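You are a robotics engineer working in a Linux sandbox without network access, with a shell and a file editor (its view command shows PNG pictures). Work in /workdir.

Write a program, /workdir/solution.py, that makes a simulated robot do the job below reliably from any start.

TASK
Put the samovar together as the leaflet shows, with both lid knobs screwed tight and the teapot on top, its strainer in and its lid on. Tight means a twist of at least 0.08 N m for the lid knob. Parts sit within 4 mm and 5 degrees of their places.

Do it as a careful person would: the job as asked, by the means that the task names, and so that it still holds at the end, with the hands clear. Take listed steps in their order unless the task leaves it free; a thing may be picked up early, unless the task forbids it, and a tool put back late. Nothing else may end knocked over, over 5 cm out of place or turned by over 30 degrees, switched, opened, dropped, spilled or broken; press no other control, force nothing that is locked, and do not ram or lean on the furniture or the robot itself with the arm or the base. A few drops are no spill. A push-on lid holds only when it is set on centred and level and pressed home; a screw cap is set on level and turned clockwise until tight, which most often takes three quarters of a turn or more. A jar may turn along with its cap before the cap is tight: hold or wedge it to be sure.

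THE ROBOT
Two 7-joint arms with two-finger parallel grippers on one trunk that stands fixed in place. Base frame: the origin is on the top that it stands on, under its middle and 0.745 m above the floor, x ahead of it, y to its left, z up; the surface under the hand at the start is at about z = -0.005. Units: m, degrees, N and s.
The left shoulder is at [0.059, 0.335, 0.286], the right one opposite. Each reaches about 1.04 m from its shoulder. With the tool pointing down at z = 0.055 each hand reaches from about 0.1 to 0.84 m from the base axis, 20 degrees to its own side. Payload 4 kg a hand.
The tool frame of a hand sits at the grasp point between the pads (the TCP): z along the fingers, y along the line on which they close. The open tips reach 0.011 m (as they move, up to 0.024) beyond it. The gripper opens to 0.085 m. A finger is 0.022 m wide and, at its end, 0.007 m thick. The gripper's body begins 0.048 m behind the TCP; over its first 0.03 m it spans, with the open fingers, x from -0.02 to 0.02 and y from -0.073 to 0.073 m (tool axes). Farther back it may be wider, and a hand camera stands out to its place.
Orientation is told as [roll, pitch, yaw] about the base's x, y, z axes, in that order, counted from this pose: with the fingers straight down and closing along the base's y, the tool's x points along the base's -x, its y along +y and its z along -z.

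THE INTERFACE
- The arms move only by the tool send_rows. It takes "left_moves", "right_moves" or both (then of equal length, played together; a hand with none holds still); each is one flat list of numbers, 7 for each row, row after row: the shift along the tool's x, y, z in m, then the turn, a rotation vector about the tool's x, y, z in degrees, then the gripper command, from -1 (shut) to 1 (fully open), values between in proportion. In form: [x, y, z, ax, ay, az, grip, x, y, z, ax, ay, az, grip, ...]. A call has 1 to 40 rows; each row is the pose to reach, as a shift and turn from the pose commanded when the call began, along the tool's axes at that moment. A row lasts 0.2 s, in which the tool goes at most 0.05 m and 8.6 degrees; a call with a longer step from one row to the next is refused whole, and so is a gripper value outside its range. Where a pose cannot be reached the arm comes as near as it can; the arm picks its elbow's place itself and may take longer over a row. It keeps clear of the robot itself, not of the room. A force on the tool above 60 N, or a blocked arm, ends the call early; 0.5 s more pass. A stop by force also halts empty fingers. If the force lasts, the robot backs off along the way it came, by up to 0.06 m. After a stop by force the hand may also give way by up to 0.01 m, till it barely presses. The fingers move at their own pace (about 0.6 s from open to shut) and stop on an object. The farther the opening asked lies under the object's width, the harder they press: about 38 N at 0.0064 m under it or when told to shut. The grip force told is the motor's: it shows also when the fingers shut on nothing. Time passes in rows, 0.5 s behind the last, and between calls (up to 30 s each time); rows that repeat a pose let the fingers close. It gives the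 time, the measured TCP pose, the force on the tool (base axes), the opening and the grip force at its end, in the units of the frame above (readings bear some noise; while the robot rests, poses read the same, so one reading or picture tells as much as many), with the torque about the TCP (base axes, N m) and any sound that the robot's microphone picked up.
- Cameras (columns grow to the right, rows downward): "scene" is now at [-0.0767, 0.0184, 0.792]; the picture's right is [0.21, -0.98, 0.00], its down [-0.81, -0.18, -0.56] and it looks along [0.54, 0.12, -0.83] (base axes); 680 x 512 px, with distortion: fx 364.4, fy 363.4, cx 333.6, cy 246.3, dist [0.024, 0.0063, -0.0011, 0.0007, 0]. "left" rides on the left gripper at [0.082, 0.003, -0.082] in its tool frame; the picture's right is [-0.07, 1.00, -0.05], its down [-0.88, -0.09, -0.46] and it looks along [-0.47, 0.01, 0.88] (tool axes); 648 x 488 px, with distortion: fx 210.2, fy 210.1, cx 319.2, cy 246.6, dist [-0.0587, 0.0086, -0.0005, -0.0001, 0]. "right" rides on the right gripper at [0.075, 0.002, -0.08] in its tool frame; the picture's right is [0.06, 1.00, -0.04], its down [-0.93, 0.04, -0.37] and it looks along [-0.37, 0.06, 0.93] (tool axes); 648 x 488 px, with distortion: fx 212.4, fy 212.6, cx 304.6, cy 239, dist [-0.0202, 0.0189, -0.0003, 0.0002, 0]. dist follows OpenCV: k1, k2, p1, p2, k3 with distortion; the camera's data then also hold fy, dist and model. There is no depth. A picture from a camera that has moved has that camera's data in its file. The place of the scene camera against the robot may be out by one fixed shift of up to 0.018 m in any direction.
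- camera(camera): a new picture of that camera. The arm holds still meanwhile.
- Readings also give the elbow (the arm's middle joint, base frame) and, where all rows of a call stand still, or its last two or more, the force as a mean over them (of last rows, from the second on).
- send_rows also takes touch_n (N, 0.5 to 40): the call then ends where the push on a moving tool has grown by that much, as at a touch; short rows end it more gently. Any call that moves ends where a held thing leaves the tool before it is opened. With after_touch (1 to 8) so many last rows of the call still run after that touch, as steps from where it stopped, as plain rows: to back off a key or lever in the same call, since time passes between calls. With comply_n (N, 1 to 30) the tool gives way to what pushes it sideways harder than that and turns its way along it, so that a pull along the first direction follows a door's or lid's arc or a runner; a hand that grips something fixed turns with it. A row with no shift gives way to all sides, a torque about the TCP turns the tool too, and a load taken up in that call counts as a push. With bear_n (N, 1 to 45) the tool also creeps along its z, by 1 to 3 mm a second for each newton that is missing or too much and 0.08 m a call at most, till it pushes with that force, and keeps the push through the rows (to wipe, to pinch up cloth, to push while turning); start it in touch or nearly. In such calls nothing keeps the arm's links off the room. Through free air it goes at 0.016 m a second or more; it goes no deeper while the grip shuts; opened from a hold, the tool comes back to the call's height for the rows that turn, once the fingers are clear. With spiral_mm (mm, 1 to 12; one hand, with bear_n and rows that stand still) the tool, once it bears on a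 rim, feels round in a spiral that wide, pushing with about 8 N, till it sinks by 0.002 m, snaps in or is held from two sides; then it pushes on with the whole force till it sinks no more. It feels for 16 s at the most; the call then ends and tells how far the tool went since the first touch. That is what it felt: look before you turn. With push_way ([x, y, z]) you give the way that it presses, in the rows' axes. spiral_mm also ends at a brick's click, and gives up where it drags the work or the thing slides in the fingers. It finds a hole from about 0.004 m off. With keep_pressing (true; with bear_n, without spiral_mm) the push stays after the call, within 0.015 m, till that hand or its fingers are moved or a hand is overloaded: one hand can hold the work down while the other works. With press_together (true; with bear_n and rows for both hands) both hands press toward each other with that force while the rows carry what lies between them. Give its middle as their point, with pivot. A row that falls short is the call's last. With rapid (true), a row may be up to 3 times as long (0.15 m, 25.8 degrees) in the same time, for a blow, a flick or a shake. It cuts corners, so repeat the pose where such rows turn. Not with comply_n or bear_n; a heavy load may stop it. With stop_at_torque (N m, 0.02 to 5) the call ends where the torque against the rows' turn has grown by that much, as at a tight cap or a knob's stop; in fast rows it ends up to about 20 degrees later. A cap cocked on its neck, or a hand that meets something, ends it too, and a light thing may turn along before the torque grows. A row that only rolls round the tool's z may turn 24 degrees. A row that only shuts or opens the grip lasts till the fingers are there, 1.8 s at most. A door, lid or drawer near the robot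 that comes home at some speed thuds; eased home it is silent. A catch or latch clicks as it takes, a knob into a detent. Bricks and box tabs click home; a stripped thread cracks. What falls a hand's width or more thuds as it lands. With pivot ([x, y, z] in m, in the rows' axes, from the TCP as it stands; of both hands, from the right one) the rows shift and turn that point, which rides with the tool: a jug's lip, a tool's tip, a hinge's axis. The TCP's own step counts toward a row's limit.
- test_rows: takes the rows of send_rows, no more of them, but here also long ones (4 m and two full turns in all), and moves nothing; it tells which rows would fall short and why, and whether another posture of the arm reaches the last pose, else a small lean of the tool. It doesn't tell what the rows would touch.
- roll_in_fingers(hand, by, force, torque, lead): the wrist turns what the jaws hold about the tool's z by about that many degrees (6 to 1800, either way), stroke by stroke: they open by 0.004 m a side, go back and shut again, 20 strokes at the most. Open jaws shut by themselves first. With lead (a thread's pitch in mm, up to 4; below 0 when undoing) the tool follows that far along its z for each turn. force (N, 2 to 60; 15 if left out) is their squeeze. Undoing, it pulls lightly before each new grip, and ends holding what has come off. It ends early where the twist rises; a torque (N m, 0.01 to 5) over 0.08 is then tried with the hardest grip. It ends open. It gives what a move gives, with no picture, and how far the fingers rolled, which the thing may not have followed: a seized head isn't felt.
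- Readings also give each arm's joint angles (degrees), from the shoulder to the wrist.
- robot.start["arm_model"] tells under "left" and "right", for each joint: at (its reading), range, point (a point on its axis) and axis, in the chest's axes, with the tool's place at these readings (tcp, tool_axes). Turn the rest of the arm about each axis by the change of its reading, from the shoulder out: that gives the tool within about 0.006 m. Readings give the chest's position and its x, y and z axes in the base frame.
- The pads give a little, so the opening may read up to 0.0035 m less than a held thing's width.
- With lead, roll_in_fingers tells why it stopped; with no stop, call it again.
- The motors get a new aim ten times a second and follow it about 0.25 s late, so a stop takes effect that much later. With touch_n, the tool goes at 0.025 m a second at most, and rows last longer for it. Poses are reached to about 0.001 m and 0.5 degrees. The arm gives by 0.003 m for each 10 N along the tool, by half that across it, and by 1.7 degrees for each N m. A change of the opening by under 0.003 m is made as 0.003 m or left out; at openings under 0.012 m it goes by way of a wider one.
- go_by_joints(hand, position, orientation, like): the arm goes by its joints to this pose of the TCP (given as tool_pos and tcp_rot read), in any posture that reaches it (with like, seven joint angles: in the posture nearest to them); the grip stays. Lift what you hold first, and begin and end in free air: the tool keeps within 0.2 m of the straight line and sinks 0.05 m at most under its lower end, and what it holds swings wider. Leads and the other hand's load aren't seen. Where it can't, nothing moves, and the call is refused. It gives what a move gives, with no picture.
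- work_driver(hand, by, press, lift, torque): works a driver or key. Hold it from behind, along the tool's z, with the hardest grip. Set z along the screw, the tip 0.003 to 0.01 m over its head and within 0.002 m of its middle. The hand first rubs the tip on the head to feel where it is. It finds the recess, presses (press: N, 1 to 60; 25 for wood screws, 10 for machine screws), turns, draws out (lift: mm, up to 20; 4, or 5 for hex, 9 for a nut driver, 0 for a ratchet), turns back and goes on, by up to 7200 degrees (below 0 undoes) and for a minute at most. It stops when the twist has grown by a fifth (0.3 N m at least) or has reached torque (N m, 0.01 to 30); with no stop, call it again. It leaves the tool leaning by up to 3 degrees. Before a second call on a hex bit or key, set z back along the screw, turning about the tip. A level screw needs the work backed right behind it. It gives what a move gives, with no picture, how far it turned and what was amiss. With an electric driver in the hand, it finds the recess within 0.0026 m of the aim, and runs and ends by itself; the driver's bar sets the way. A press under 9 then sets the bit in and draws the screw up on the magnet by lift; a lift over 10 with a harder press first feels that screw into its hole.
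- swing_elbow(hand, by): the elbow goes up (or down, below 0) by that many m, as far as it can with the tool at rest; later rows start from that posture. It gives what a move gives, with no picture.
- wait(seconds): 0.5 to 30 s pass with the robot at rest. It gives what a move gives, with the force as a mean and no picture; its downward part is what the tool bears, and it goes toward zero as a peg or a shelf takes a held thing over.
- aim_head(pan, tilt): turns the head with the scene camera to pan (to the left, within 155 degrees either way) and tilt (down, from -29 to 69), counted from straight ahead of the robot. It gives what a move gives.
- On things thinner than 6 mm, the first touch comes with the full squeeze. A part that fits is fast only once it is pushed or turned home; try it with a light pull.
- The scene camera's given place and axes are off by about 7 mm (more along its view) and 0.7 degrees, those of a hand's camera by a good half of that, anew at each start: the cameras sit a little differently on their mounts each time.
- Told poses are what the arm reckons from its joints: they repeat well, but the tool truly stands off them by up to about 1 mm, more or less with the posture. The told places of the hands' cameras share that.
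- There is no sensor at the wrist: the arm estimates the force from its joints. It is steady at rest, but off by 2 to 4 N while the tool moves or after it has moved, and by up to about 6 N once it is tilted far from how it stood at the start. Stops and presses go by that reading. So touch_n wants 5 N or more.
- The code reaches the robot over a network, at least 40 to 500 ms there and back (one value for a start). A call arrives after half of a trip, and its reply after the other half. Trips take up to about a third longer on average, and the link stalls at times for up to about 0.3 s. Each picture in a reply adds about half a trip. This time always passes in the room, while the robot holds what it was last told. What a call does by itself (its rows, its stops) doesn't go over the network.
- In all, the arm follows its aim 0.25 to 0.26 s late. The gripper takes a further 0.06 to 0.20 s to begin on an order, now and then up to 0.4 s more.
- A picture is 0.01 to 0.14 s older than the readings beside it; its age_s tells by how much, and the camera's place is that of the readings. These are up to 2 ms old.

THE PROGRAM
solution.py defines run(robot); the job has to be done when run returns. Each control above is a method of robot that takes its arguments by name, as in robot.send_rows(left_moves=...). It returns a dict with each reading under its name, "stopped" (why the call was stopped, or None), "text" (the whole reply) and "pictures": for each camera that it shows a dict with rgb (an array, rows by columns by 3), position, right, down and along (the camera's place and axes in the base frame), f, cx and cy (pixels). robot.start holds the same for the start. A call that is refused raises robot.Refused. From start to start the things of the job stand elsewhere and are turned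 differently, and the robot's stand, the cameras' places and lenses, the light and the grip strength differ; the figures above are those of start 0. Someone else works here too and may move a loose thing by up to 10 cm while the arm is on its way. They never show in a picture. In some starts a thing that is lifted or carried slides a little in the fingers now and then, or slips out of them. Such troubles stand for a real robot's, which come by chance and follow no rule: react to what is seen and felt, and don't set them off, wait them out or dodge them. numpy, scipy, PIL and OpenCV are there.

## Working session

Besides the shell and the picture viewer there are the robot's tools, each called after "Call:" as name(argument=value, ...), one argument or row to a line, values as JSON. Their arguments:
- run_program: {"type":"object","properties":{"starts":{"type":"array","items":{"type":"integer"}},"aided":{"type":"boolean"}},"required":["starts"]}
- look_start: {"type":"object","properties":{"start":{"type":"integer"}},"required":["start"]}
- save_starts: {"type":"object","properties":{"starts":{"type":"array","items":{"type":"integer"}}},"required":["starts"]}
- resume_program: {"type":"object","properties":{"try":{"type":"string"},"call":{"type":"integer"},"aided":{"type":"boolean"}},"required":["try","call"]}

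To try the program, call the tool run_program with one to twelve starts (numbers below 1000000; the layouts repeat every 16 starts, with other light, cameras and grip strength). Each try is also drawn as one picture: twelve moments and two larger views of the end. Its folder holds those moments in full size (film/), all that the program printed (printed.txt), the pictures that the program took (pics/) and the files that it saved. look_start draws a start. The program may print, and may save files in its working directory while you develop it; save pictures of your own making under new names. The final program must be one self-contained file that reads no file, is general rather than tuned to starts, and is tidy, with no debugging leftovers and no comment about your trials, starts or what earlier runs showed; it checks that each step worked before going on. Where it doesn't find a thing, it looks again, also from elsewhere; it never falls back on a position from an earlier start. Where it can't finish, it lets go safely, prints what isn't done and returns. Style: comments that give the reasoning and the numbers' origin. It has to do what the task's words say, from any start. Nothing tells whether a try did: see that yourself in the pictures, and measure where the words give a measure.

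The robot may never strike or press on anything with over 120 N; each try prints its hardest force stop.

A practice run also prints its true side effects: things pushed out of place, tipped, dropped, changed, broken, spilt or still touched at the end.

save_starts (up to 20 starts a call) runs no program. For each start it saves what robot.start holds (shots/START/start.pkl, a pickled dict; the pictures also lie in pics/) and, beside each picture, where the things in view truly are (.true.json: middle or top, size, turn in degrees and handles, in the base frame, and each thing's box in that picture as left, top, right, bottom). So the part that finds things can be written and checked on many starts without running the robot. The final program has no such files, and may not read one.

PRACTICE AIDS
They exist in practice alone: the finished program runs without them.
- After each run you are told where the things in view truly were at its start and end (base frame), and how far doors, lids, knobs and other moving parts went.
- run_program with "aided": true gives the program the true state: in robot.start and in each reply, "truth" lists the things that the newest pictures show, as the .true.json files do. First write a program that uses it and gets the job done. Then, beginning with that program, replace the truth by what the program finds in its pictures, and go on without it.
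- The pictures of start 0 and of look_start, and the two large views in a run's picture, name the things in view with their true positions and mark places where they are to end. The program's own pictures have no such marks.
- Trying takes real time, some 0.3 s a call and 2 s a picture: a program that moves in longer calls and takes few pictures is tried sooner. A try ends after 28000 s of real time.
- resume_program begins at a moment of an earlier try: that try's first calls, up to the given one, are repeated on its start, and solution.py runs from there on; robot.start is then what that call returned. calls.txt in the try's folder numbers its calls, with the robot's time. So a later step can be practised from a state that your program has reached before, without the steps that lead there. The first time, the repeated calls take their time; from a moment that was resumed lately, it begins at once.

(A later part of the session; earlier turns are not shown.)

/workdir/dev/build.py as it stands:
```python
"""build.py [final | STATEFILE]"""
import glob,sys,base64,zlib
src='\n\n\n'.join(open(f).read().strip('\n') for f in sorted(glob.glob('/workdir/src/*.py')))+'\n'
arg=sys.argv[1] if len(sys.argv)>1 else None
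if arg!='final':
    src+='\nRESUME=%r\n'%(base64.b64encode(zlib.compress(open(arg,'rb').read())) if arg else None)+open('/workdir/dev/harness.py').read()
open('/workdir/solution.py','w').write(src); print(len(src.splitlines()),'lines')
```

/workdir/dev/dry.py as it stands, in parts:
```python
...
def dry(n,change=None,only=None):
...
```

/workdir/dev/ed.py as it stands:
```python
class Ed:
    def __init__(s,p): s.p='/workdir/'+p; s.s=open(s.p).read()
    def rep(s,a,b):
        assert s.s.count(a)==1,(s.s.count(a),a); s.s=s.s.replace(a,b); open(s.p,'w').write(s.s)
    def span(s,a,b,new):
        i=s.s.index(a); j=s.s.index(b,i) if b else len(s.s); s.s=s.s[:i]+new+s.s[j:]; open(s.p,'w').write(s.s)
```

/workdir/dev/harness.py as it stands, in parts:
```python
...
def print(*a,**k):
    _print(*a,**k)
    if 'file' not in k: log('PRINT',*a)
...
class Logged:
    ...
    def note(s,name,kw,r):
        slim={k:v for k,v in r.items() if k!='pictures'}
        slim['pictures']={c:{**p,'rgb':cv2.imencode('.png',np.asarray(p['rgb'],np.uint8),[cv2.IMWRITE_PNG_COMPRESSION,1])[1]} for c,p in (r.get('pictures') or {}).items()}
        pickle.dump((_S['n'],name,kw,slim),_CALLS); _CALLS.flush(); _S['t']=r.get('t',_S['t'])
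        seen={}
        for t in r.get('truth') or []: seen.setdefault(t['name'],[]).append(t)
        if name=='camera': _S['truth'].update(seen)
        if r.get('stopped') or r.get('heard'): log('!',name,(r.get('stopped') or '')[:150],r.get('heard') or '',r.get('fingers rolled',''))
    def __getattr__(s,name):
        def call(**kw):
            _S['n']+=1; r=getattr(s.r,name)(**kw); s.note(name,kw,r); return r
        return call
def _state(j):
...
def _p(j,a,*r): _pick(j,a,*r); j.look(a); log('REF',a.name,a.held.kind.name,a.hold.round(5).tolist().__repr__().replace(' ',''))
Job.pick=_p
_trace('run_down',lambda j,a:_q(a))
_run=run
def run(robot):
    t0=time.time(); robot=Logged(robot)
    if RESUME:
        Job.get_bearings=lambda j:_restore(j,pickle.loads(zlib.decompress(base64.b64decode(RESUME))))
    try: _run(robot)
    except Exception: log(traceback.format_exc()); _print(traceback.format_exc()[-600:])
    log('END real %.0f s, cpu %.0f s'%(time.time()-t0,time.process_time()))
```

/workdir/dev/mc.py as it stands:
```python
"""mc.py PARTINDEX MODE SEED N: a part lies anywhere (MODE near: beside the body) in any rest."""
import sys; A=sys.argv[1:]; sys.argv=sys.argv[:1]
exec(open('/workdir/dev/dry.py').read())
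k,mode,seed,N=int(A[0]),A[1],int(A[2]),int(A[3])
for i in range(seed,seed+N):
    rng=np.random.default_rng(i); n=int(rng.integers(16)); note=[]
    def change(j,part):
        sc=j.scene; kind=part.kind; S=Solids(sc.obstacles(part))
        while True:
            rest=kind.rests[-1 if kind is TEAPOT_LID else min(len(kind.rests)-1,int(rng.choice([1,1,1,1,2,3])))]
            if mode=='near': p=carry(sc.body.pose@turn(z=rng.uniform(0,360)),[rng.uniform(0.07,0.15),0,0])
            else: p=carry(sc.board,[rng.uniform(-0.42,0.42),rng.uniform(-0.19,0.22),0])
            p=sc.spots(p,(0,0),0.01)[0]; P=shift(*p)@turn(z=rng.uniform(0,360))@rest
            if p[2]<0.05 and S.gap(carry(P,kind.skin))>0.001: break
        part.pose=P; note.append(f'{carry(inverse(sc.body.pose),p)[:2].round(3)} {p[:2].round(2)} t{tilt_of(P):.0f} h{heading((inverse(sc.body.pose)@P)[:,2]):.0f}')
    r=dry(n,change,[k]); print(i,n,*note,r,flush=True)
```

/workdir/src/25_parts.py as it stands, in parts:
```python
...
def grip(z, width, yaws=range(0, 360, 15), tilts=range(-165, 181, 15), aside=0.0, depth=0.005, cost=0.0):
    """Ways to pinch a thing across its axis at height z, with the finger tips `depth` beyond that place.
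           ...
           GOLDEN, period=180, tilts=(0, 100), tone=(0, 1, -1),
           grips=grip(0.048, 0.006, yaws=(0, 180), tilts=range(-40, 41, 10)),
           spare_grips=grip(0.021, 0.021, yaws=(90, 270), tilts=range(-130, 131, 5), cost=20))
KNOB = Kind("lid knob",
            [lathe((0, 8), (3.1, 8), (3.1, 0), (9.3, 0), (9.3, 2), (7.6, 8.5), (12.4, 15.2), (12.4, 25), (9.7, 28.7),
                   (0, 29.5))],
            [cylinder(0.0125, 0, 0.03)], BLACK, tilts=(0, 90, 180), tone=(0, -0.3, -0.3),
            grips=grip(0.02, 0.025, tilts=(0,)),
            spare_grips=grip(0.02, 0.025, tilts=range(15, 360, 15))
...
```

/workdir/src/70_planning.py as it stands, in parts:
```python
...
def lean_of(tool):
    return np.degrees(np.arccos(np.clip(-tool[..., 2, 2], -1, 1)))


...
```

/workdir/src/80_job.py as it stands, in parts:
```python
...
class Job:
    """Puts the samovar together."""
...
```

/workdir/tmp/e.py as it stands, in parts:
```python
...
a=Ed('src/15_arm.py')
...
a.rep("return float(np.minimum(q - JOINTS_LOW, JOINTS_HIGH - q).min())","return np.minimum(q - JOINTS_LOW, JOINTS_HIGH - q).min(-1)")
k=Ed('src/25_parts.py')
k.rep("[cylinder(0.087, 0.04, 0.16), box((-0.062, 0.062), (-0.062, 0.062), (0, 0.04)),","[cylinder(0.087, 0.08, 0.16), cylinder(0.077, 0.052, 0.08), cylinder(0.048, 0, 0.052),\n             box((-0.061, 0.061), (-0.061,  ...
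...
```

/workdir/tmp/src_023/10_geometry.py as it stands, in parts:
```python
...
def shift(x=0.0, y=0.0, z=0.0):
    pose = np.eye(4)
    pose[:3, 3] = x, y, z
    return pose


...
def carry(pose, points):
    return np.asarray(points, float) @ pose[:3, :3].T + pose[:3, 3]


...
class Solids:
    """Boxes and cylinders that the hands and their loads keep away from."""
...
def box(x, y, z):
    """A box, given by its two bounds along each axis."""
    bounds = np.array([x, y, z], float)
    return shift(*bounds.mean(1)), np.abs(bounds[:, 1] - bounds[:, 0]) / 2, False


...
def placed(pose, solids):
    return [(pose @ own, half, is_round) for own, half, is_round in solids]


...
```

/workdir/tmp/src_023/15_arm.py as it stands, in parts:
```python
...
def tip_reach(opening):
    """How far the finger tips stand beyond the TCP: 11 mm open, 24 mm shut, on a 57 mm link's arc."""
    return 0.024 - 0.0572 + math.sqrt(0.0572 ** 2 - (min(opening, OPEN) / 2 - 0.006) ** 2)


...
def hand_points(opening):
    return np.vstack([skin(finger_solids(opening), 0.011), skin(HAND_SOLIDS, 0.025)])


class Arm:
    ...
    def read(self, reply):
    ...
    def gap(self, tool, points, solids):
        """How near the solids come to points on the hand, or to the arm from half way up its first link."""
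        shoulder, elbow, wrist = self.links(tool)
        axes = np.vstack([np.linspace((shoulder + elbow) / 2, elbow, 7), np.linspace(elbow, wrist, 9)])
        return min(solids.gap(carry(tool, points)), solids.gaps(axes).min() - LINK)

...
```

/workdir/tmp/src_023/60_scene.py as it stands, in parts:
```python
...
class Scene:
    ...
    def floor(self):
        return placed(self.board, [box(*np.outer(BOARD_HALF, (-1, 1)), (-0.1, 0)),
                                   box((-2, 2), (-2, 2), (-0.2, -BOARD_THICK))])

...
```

```bash
cd /workdir && export OMP_NUM_THREADS=1 OPENBLAS_NUM_THREADS=1 && python3 - <<'EOF'
import sys; sys.path.insert(0,'dev')
from ed import Ed
e=Ed('src/25_parts.py')
e.rep("tilts=range(-40, 41, 10)),\n","tilts=range(-40, 41, 10))\n           + grip(0.045, 0.0385, yaws=(90, 270), tilts=range(-45, 46, 15), cost=15),\n")
EOF
sed -n '/^KNOB/,/^BLOCK/p' src/25_parts.py; cat > tmp/t1.py <<'EOF'
import sys; sys.argv=sys.argv[:1]
exec(open('/workdir/dev/dry.py').read())
for P in KNOB.rests:
  T=Solids([box((-1,1),(-1,1),(-1,0))]+placed(P,KNOB.solids)); seen=set()
  for g in KNOB.all_grips:
    t=P@g.pose
    if lean_of(t)<62 and abs(t[2,1])<.1 and t[0,1]>0.99:
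        print(round(lean_of(g.pose)),round(lean_of(t)),round(g.cost),'%.1f'%(1000*T.gap(carry(t@shift(z=tip_reach(g.width)-tip_reach(g.width+.02)),hand_points(round(g.width+.02,3))))),end=' | ')
  print()
EOF
python3 tmp/t1.py
```

```text
KNOB = Kind("lid knob",
            [lathe((0, 8), (3.1, 8), (3.1, 0), (9.3, 0), (9.3, 2), (7.6, 8.5), (12.4, 15.2), (12.4, 25), (9.7, 28.7),
                   (0, 29.5))],
            [cylinder(0.0125, 0, 0.03)], BLACK, tilts=(0, 90, 180), tone=(0, -0.3, -0.3),
            grips=grip(0.02, 0.025, tilts=(0,)),
            spare_grips=grip(0.02, 0.025, tilts=range(15, 360, 15))
            + grip(0.0165, 0.025, tilts=(-150, -135, -120, 120, 135, 150)))
BLOCK = Kind("wooden block", [lathe((0, 0), (25, 0), (25, 20), (6.5, 20), (6.5, 1), (0, 1))],
0 0 0 10.0 | 15 15 0 10.0 | 30 30 0 10.1 | 30 30 2 8.2 | 30 30 2 10.0 | 45 45 0 8.7 | 45 45 2 5.9 | 45 45 2 10.0 | 60 60 0 8.0 | 60 60 2 4.5 | 60 60 2 10.0 | 60 60 0 -26.7 | 60 60 2 -23.3 | 60 60 2 -30.2 | 45 45 0 8.7 | 45 45 2 10.0 | 45 45 2 5.9 | 30 30 0 10.1 | 30 30 2 10.0 | 30 30 2 8.2 | 15 15 0 10.0 | 
150 60 0 -34.4 | 150 60 2 -30.9 | 150 60 2 -37.9 | 135 45 0 1.0 | 135 45 2 3.9 | 135 45 2 -1.8 | 120 30 0 2.5 | 120 30 2 4.5 | 120 30 2 0.5 | 105 15 0 4.7 | 90 0 0 7.4 | 75 15 0 4.7 | 60 30 0 2.5 | 60 30 2 0.5 | 60 30 2 4.5 | 45 45 0 1.0 | 45 45 2 -1.8 | 45 45 2 3.9 | 30 60 0 0.3 | 30 60 2 -3.1 | 30 60 2 3.8 | 150 60 0 -34.4 | 150 60 2 -30.9 | 150 60 2 -37.9 | 135 45 0 1.0 | 135 45 2 3.9 | 135 45 2 -1.8 | 120 30 0 2.5 | 120 30 2 4.5 | 120 30 2 0.5 | 
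120 60 0 -38.0 | 120 60 2 -34.6 | 120 60 2 -41.5 | 135 45 0 -2.6 | 135 45 2 0.2 | 135 45 2 -5.4 | 150 30 0 -1.1 | 150 30 2 0.9 | 150 30 2 -3.1 | 165 15 0 1.0 | 180 0 0 3.7 | 165 15 0 1.0 | 150 30 0 -1.1 | 150 30 2 -3.1 | 150 30 2 0.9 | 135 45 0 -2.6 | 135 45 2 -5.4 | 135 45 2 0.2 | 120 60 0 -3.3 | 120 60 2 -6.8 | 120 60 2 0.1 | 150 30 0 2.4 | 150 30 2 0.4 | 150 30 2 4.4 | 135 45 0 0.9 | 135 45 2 -1.9 | 135 45 2 3.7 | 120 60 0 0.2 | 120 60 2 -3.3 | 120 60 2 3.6 | 120 60 0 -34.5 | 120 60 2 -31.1 | 120 60 2 -38.0 | 135 45 0 0.9 | 135 45 2 3.7 | 135 45 2 -1.9 | 150 30 0 2.4 | 150 30 2 4.4 | 150 30 2 0.4 | 
```

```bash
cd /workdir && export OMP_NUM_THREADS=1 OPENBLAS_NUM_THREADS=1 && python3 dev/dry.py 11; diff tmp/src_023/70_planning.py src/70_planning.py;  diff tmp/src_023/25_parts.py src/25_parts.py | head -30
```

```text
11 445s cpu22 11v tape:r0/0w lidd:r0/0 <no hand can take the lid knob where it lies> lidb:r30/60 lidb:r0/0 cron:r1/0 teat:r1/0 strr:r15/15 tead:r0/0
29c29
< def room(arm, tool, opening, around, touched):
---
> def room(arm, tool, width, wider, around, touched):
31,32c31,33
<     points = hand_points(round(opening, 3))
<     gap, near = 1, touched.gap(carry(tool, points))
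---
>     points = hand_points(round(width + wider, 3))
>     shutting = shift(z=max(tip_reach(width) - tip_reach(width + wider), 0))  # the tips advance as they shut
>     gap, near = 1, touched.gap(carry(tool @ shutting, points))
49,50c50,51
<         tool, opening = pose @ grasp.pose, grasp.width + wider
<         key = arm, opening, (tool.round(4) + 0).tobytes()
---
>         tool = pose @ grasp.pose
>         key = arm, grasp.width + wider, (tool.round(4) + 0).tobytes()
52c53,54
<             rooms[key] = room(arm, tool, opening, around[arm], Solids(scene.floor() + placed(pose, kind.solids)))
---
>             touched = Solids(scene.floor() + placed(pose, kind.solids))
>             rooms[key] = room(arm, tool, grasp.width, wider, around[arm], touched)
58c60
<     tools, options = start @ np.array([grasp.pose for grasp in grasps]), []
---
>     tools, options = start @ np.reshape([grasp.pose for grasp in grasps], (-1, 4, 4)), []
7c7,8
<     tilts: the turns about its x at which it can lie still. grips: see `grip`.
---
>     tilts: the turns about its x at which it can lie still.
>     grips: the grasps that are firm enough to set it on. spare_grips: others that do to turn it over.
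10,12c11,13
<     def __init__(self, name, core, solids, colour, marks=(), period=0, tilts=(0,), grips=(), tone=None):
<         self.name, self.solids, self.period, self.grips = name, solids, period, grips
<         self.colour = colour
---
>     def __init__(self, name, core, solids, colour, marks=(), period=0, tilts=(0,), grips=(), spare_grips=(), tone=None):
>         self.name, self.solids, self.colour, self.period = name, solids, colour, period
>         self.grips, self.all_grips = grips, [*grips, *spare_grips]
102,103c103,105
<              grips=grip(0.044, 0.0045, tilts=range(-30, 31, 10), aside=0.0445, depth=0.0065)
<              + grip(0.009, 0.056, yaws=range(0, 360, 30), cost=20))
---
>              grips=grip(0.044, 0.0045, tilts=(-10, 0, 10), aside=0.0445, depth=0.0065),
>              spare_grips=grip(0.0455, 0.0045, tilts=(-60, -45, -30, 30, 45, 60), aside=0.0445, cost=10)
>              + grip(0.006, 0.056, tilts=range(105, 256, 15), cost=20))
115c117,119
<                 grips=grip(0.036, 0.0535, depth=0.004))
---
>                 grips=grip(0.036, 0.0535, tilts=range(-30, 31, 15), depth=0.004),
>                 spare_grips=grip(0.034, 0.0535, tilts=(-90, -75, -60, -45, 45, 60, 75, 90))
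>                 + grip(0.008, 0.0415, tilts=range(105, 256, 15), cost=10))
120,121c124
<                   grips=grip(0.024, 0.0145, tilts=range(-60, 61, 15))
<                   + grip(0.0087, 0.056, yaws=range(0, 360, 30), cost=20))
---
```

```bash
cd /workdir && export OMP_NUM_THREADS=1 OPENBLAS_NUM_THREADS=1 && python3 - <<'EOF'
import sys; sys.path.insert(0,'dev')
from ed import Ed
e=Ed('src/70_planning.py')
e.rep('''    shutting = shift(z=max(tip_reach(width) - tip_reach(width + wider), 0))  # the tips advance as they shut
''','''    # The tips advance as they shut; for the last 2 mm of that they may graze the floor.
    shutting = shift(z=max(tip_reach(width) - tip_reach(width + wider) - 0.002, 0))
''')
EOF
(timeout 570 python3 dev/mc.py 2 near 0 24 > tmp/mc2.txt 2>&1 &) ; timeout 200 python3 dev/mc.py 0 far 0 10 > tmp/mc0.txt 2>&1;  timeout 370 python3 dev/mc.py 7 far 0 6 > tmp/mc7.txt 2>&1; cat tmp/mc0.txt tmp/mc7.txt tmp/mc2.txt | cut -c1-220
```

```text
0 13 [0.346 0.001] [0.14 0.21] t100 h34 128s cpu9 tape:r0/100w tape:r40/60w tape:r0/0w
1 7 [ 0.377 -0.189] [0.15 0.32] t100 h77 27s cpu9 <no hand can take the tap handle where it lies>
2 13 [-0.171  0.084] [ 0.47 -0.2 ] t100 h164 136s cpu8 tape:r0/100w tape:l50/50w tape:l0/0w
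3 12 [ 0.196 -0.203] [0.39 0.26] t100 h-86 88s cpu3 tape:l45/55w tape:l0/0
4 11 [0.007 0.152] [ 0.29 -0.15] t100 h161 116s cpu7 tape:l10/97w tape:l45/55w tape:l0/0w
5 10 [-0.099 -0.082] [ 0.51 -0.09] t100 h147 139s cpu8 tape:r10/97w tape:l45/55w tape:l0/0w
6 7 [-0.133 -0.098] [0.65 0.18] t100 h-130 121s cpu12 tape:l10/90w tape:l50/50w tape:l0/0w
7 15 [ 0.314 -0.245] [0.31 0.31] t100 h66 142s cpu9 tape:r5/95w tape:l50/50w tape:r0/0w
8 11 [ 0.408 -0.115] [0.18 0.32] t100 h56 128s cpu7 tape:r10/110w tape:l40/60w tape:l0/0w
9 6 [0.347 0.104] [0.07 0.11] t100 h104 123s cpu8 tape:r5/105w tape:r45/55w tape:r0/0w
0 13 [-0.194 -0.233] [0.7  0.02] t138 h137 155s cpu36 tead:r18/120w tead:l48/90w tead:r35/0
1 7 [ 0.377 -0.189] [0.15 0.32] t138 h77 41s cpu37 <no hand can take the teapot lid where it lies>
2 13 [-0.171  0.084] [ 0.47 -0.2 ] t138 h164 131s cpu26 tead:r3/135w tead:l48/90w tead:r35/0
3 12 [-0.222  0.079] [ 0.5  -0.23] t138 h-17 119s cpu29 tead:r3/135w tead:r48/90w tead:r20/15
4 11 [0.007 0.152] [ 0.29 -0.15] t138 h161 28s cpu15 <no hand can take the teapot lid where it lies>
5 10 [ 0.258 -0.037] [0.21 0.11] t138 h-127 24s cpu18 <no hand can take the teapot lid where it lies>
0 13 [ 0.101 -0.062] [0.36 0.09] t90 h34 200s cpu19 lidb:r20/93w lidb:r30/60 lidb:r0/0
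1 7 [ 0.078 -0.025] [0.43 0.13] t90 h77 20s cpu21 <no hand can take the lid knob where it lies>
2 13 [-0.041  0.129] [ 0.34 -0.15] t90 h164 211s cpu18 lidb:l10/88w lidb:l45/45 lidb:l0/0
3 12 [0.011 0.134] [ 0.29 -0.11] t90 h-17 215s cpu19 lidb:l30/76w lidb:l45/45 lidb:l0/0
4 11 [-0.148 -0.011] [ 0.52 -0.13] t180 h126 200s cpu9 lidb:r45/135 lidb:r30/60 lidb:r0/0
5 10 [ 0.04  -0.104] [0.42 0.02] t180 h138 212s cpu11 lidb:r45/135 lidb:l45/45 lidb:l0/0
6 7 [-0.055  0.083] [0.55 0.01] t90 h-130 215s cpu25 lidb:r30/90w lidb:l30/60 lidb:l0/0
7 15 [ 0.105 -0.079] [0.36 0.05] t90 h-148 200s cpu19 lidb:r20/93w lidb:r45/45 lidb:r0/0
8 11 [ 0.095 -0.008] [0.34 0.03] t90 h56 27s cpu13 <no hand can take the lid knob where it lies>
9 6 [-0.027  0.115] [ 0.34 -0.15] t180 h112 248s cpu23 lidb:l30/150 lidb:l45/135 lidb:r30/60 lidb:r0/0
10 12 [0.036 0.132] [ 0.28 -0.09] t180 h142 219s cpu12 lidb:l30/150 lidb:r45/45 lidb:r0/0
11 2 [-0.118  0.001] [ 0.45 -0.1 ] t90 h152 163s cpu2 lidb:r45/45 lidb:r0/0
12 9 [ 0.08  -0.028] [ 0.29 -0.  ] t90 h-156 24s cpu14 <no hand can take the lid knob where it lies>
13 14 [ 0.083 -0.106] [0.38 0.13] t180 h126 206s cpu9 lidb:l30/150 lidb:r45/45 lidb:r0/0
14 2 [-0.081  0.097] [ 0.35 -0.13] t180 h127 198s cpu10 lidb:r45/135 lidb:r30/60 lidb:r0/0
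15 14 [ 0.039 -0.089] [0.41 0.09] t180 h126 25s cpu16 <no hand can take the lid knob where it lies>
```

```bash
cd /workdir && export OMP_NUM_THREADS=1 OPENBLAS_NUM_THREADS=1 && pkill -f dev/mc.py; python3 - <<'EOF'
import sys; sys.path.insert(0,'dev')
from ed import Ed
e=Ed('dev/harness.py')
e.rep('''            _S['n']+=1; r=getattr(s.r,name)(**kw); s.note(name,kw,r); return r
''','''            _S['n']+=1; key=next((k for k in kw if k.endswith('_moves')),None); forced=False
            if name=='send_rows' and _S.get('drop') and len(kw[key])>7*7:
                rows=np.reshape(kw[key],(-1,7)); k=int(_S['rng'].integers(1,max(2,min(len(rows)-4,24)))); rows=rows[:k+4]; rows[k:,6]=1
                kw[key]=rows.ravel().tolist(); _S['drop']=False; forced=True
            r=getattr(s.r,name)(**kw)
            if forced: r={**r,'stopped':'practice drop'}
            s.note(name,kw,r); return r
''')
e.rep('''Job.pick=_p
''','''Job.pick=_p
_bring=Job.bring
def _b(j,a,t):
    name=a.held.kind.name; done=_S.setdefault('dropped',collections.Counter())
    _S['drop']=done[name]<1+(name=='lid knob') and _S['rng'].random()<DROPS.get(name,0); done[name]+=_S['drop']
    try: _bring(j,a,t)
    finally: _S['drop']=False
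Job.bring=_b
''')
e.rep("    t0=time.time(); robot=Logged(robot)\n","    t0=time.time(); robot=Logged(robot); _S['rng']=np.random.default_rng(int(np.asarray(robot.start['pictures']['scene']['rgb'],np.int64).sum()))\n")
e=Ed('dev/build.py')
e.rep("    src+='\\nRESUME","    src+='\\nDROPS=%s\\n'%__import__('os').environ.get('DROPS','{}')\n    src+='\\nRESUME")
EOF
DROPS="{'tap handle':.5,'lid':.25,'lid knob':.3,'crown':.5,'teapot':.35,'strainer':.6,'teapot lid':.8}" python3 dev/build.py; python3 -c "import solution"
```

```text
1970 lines
```

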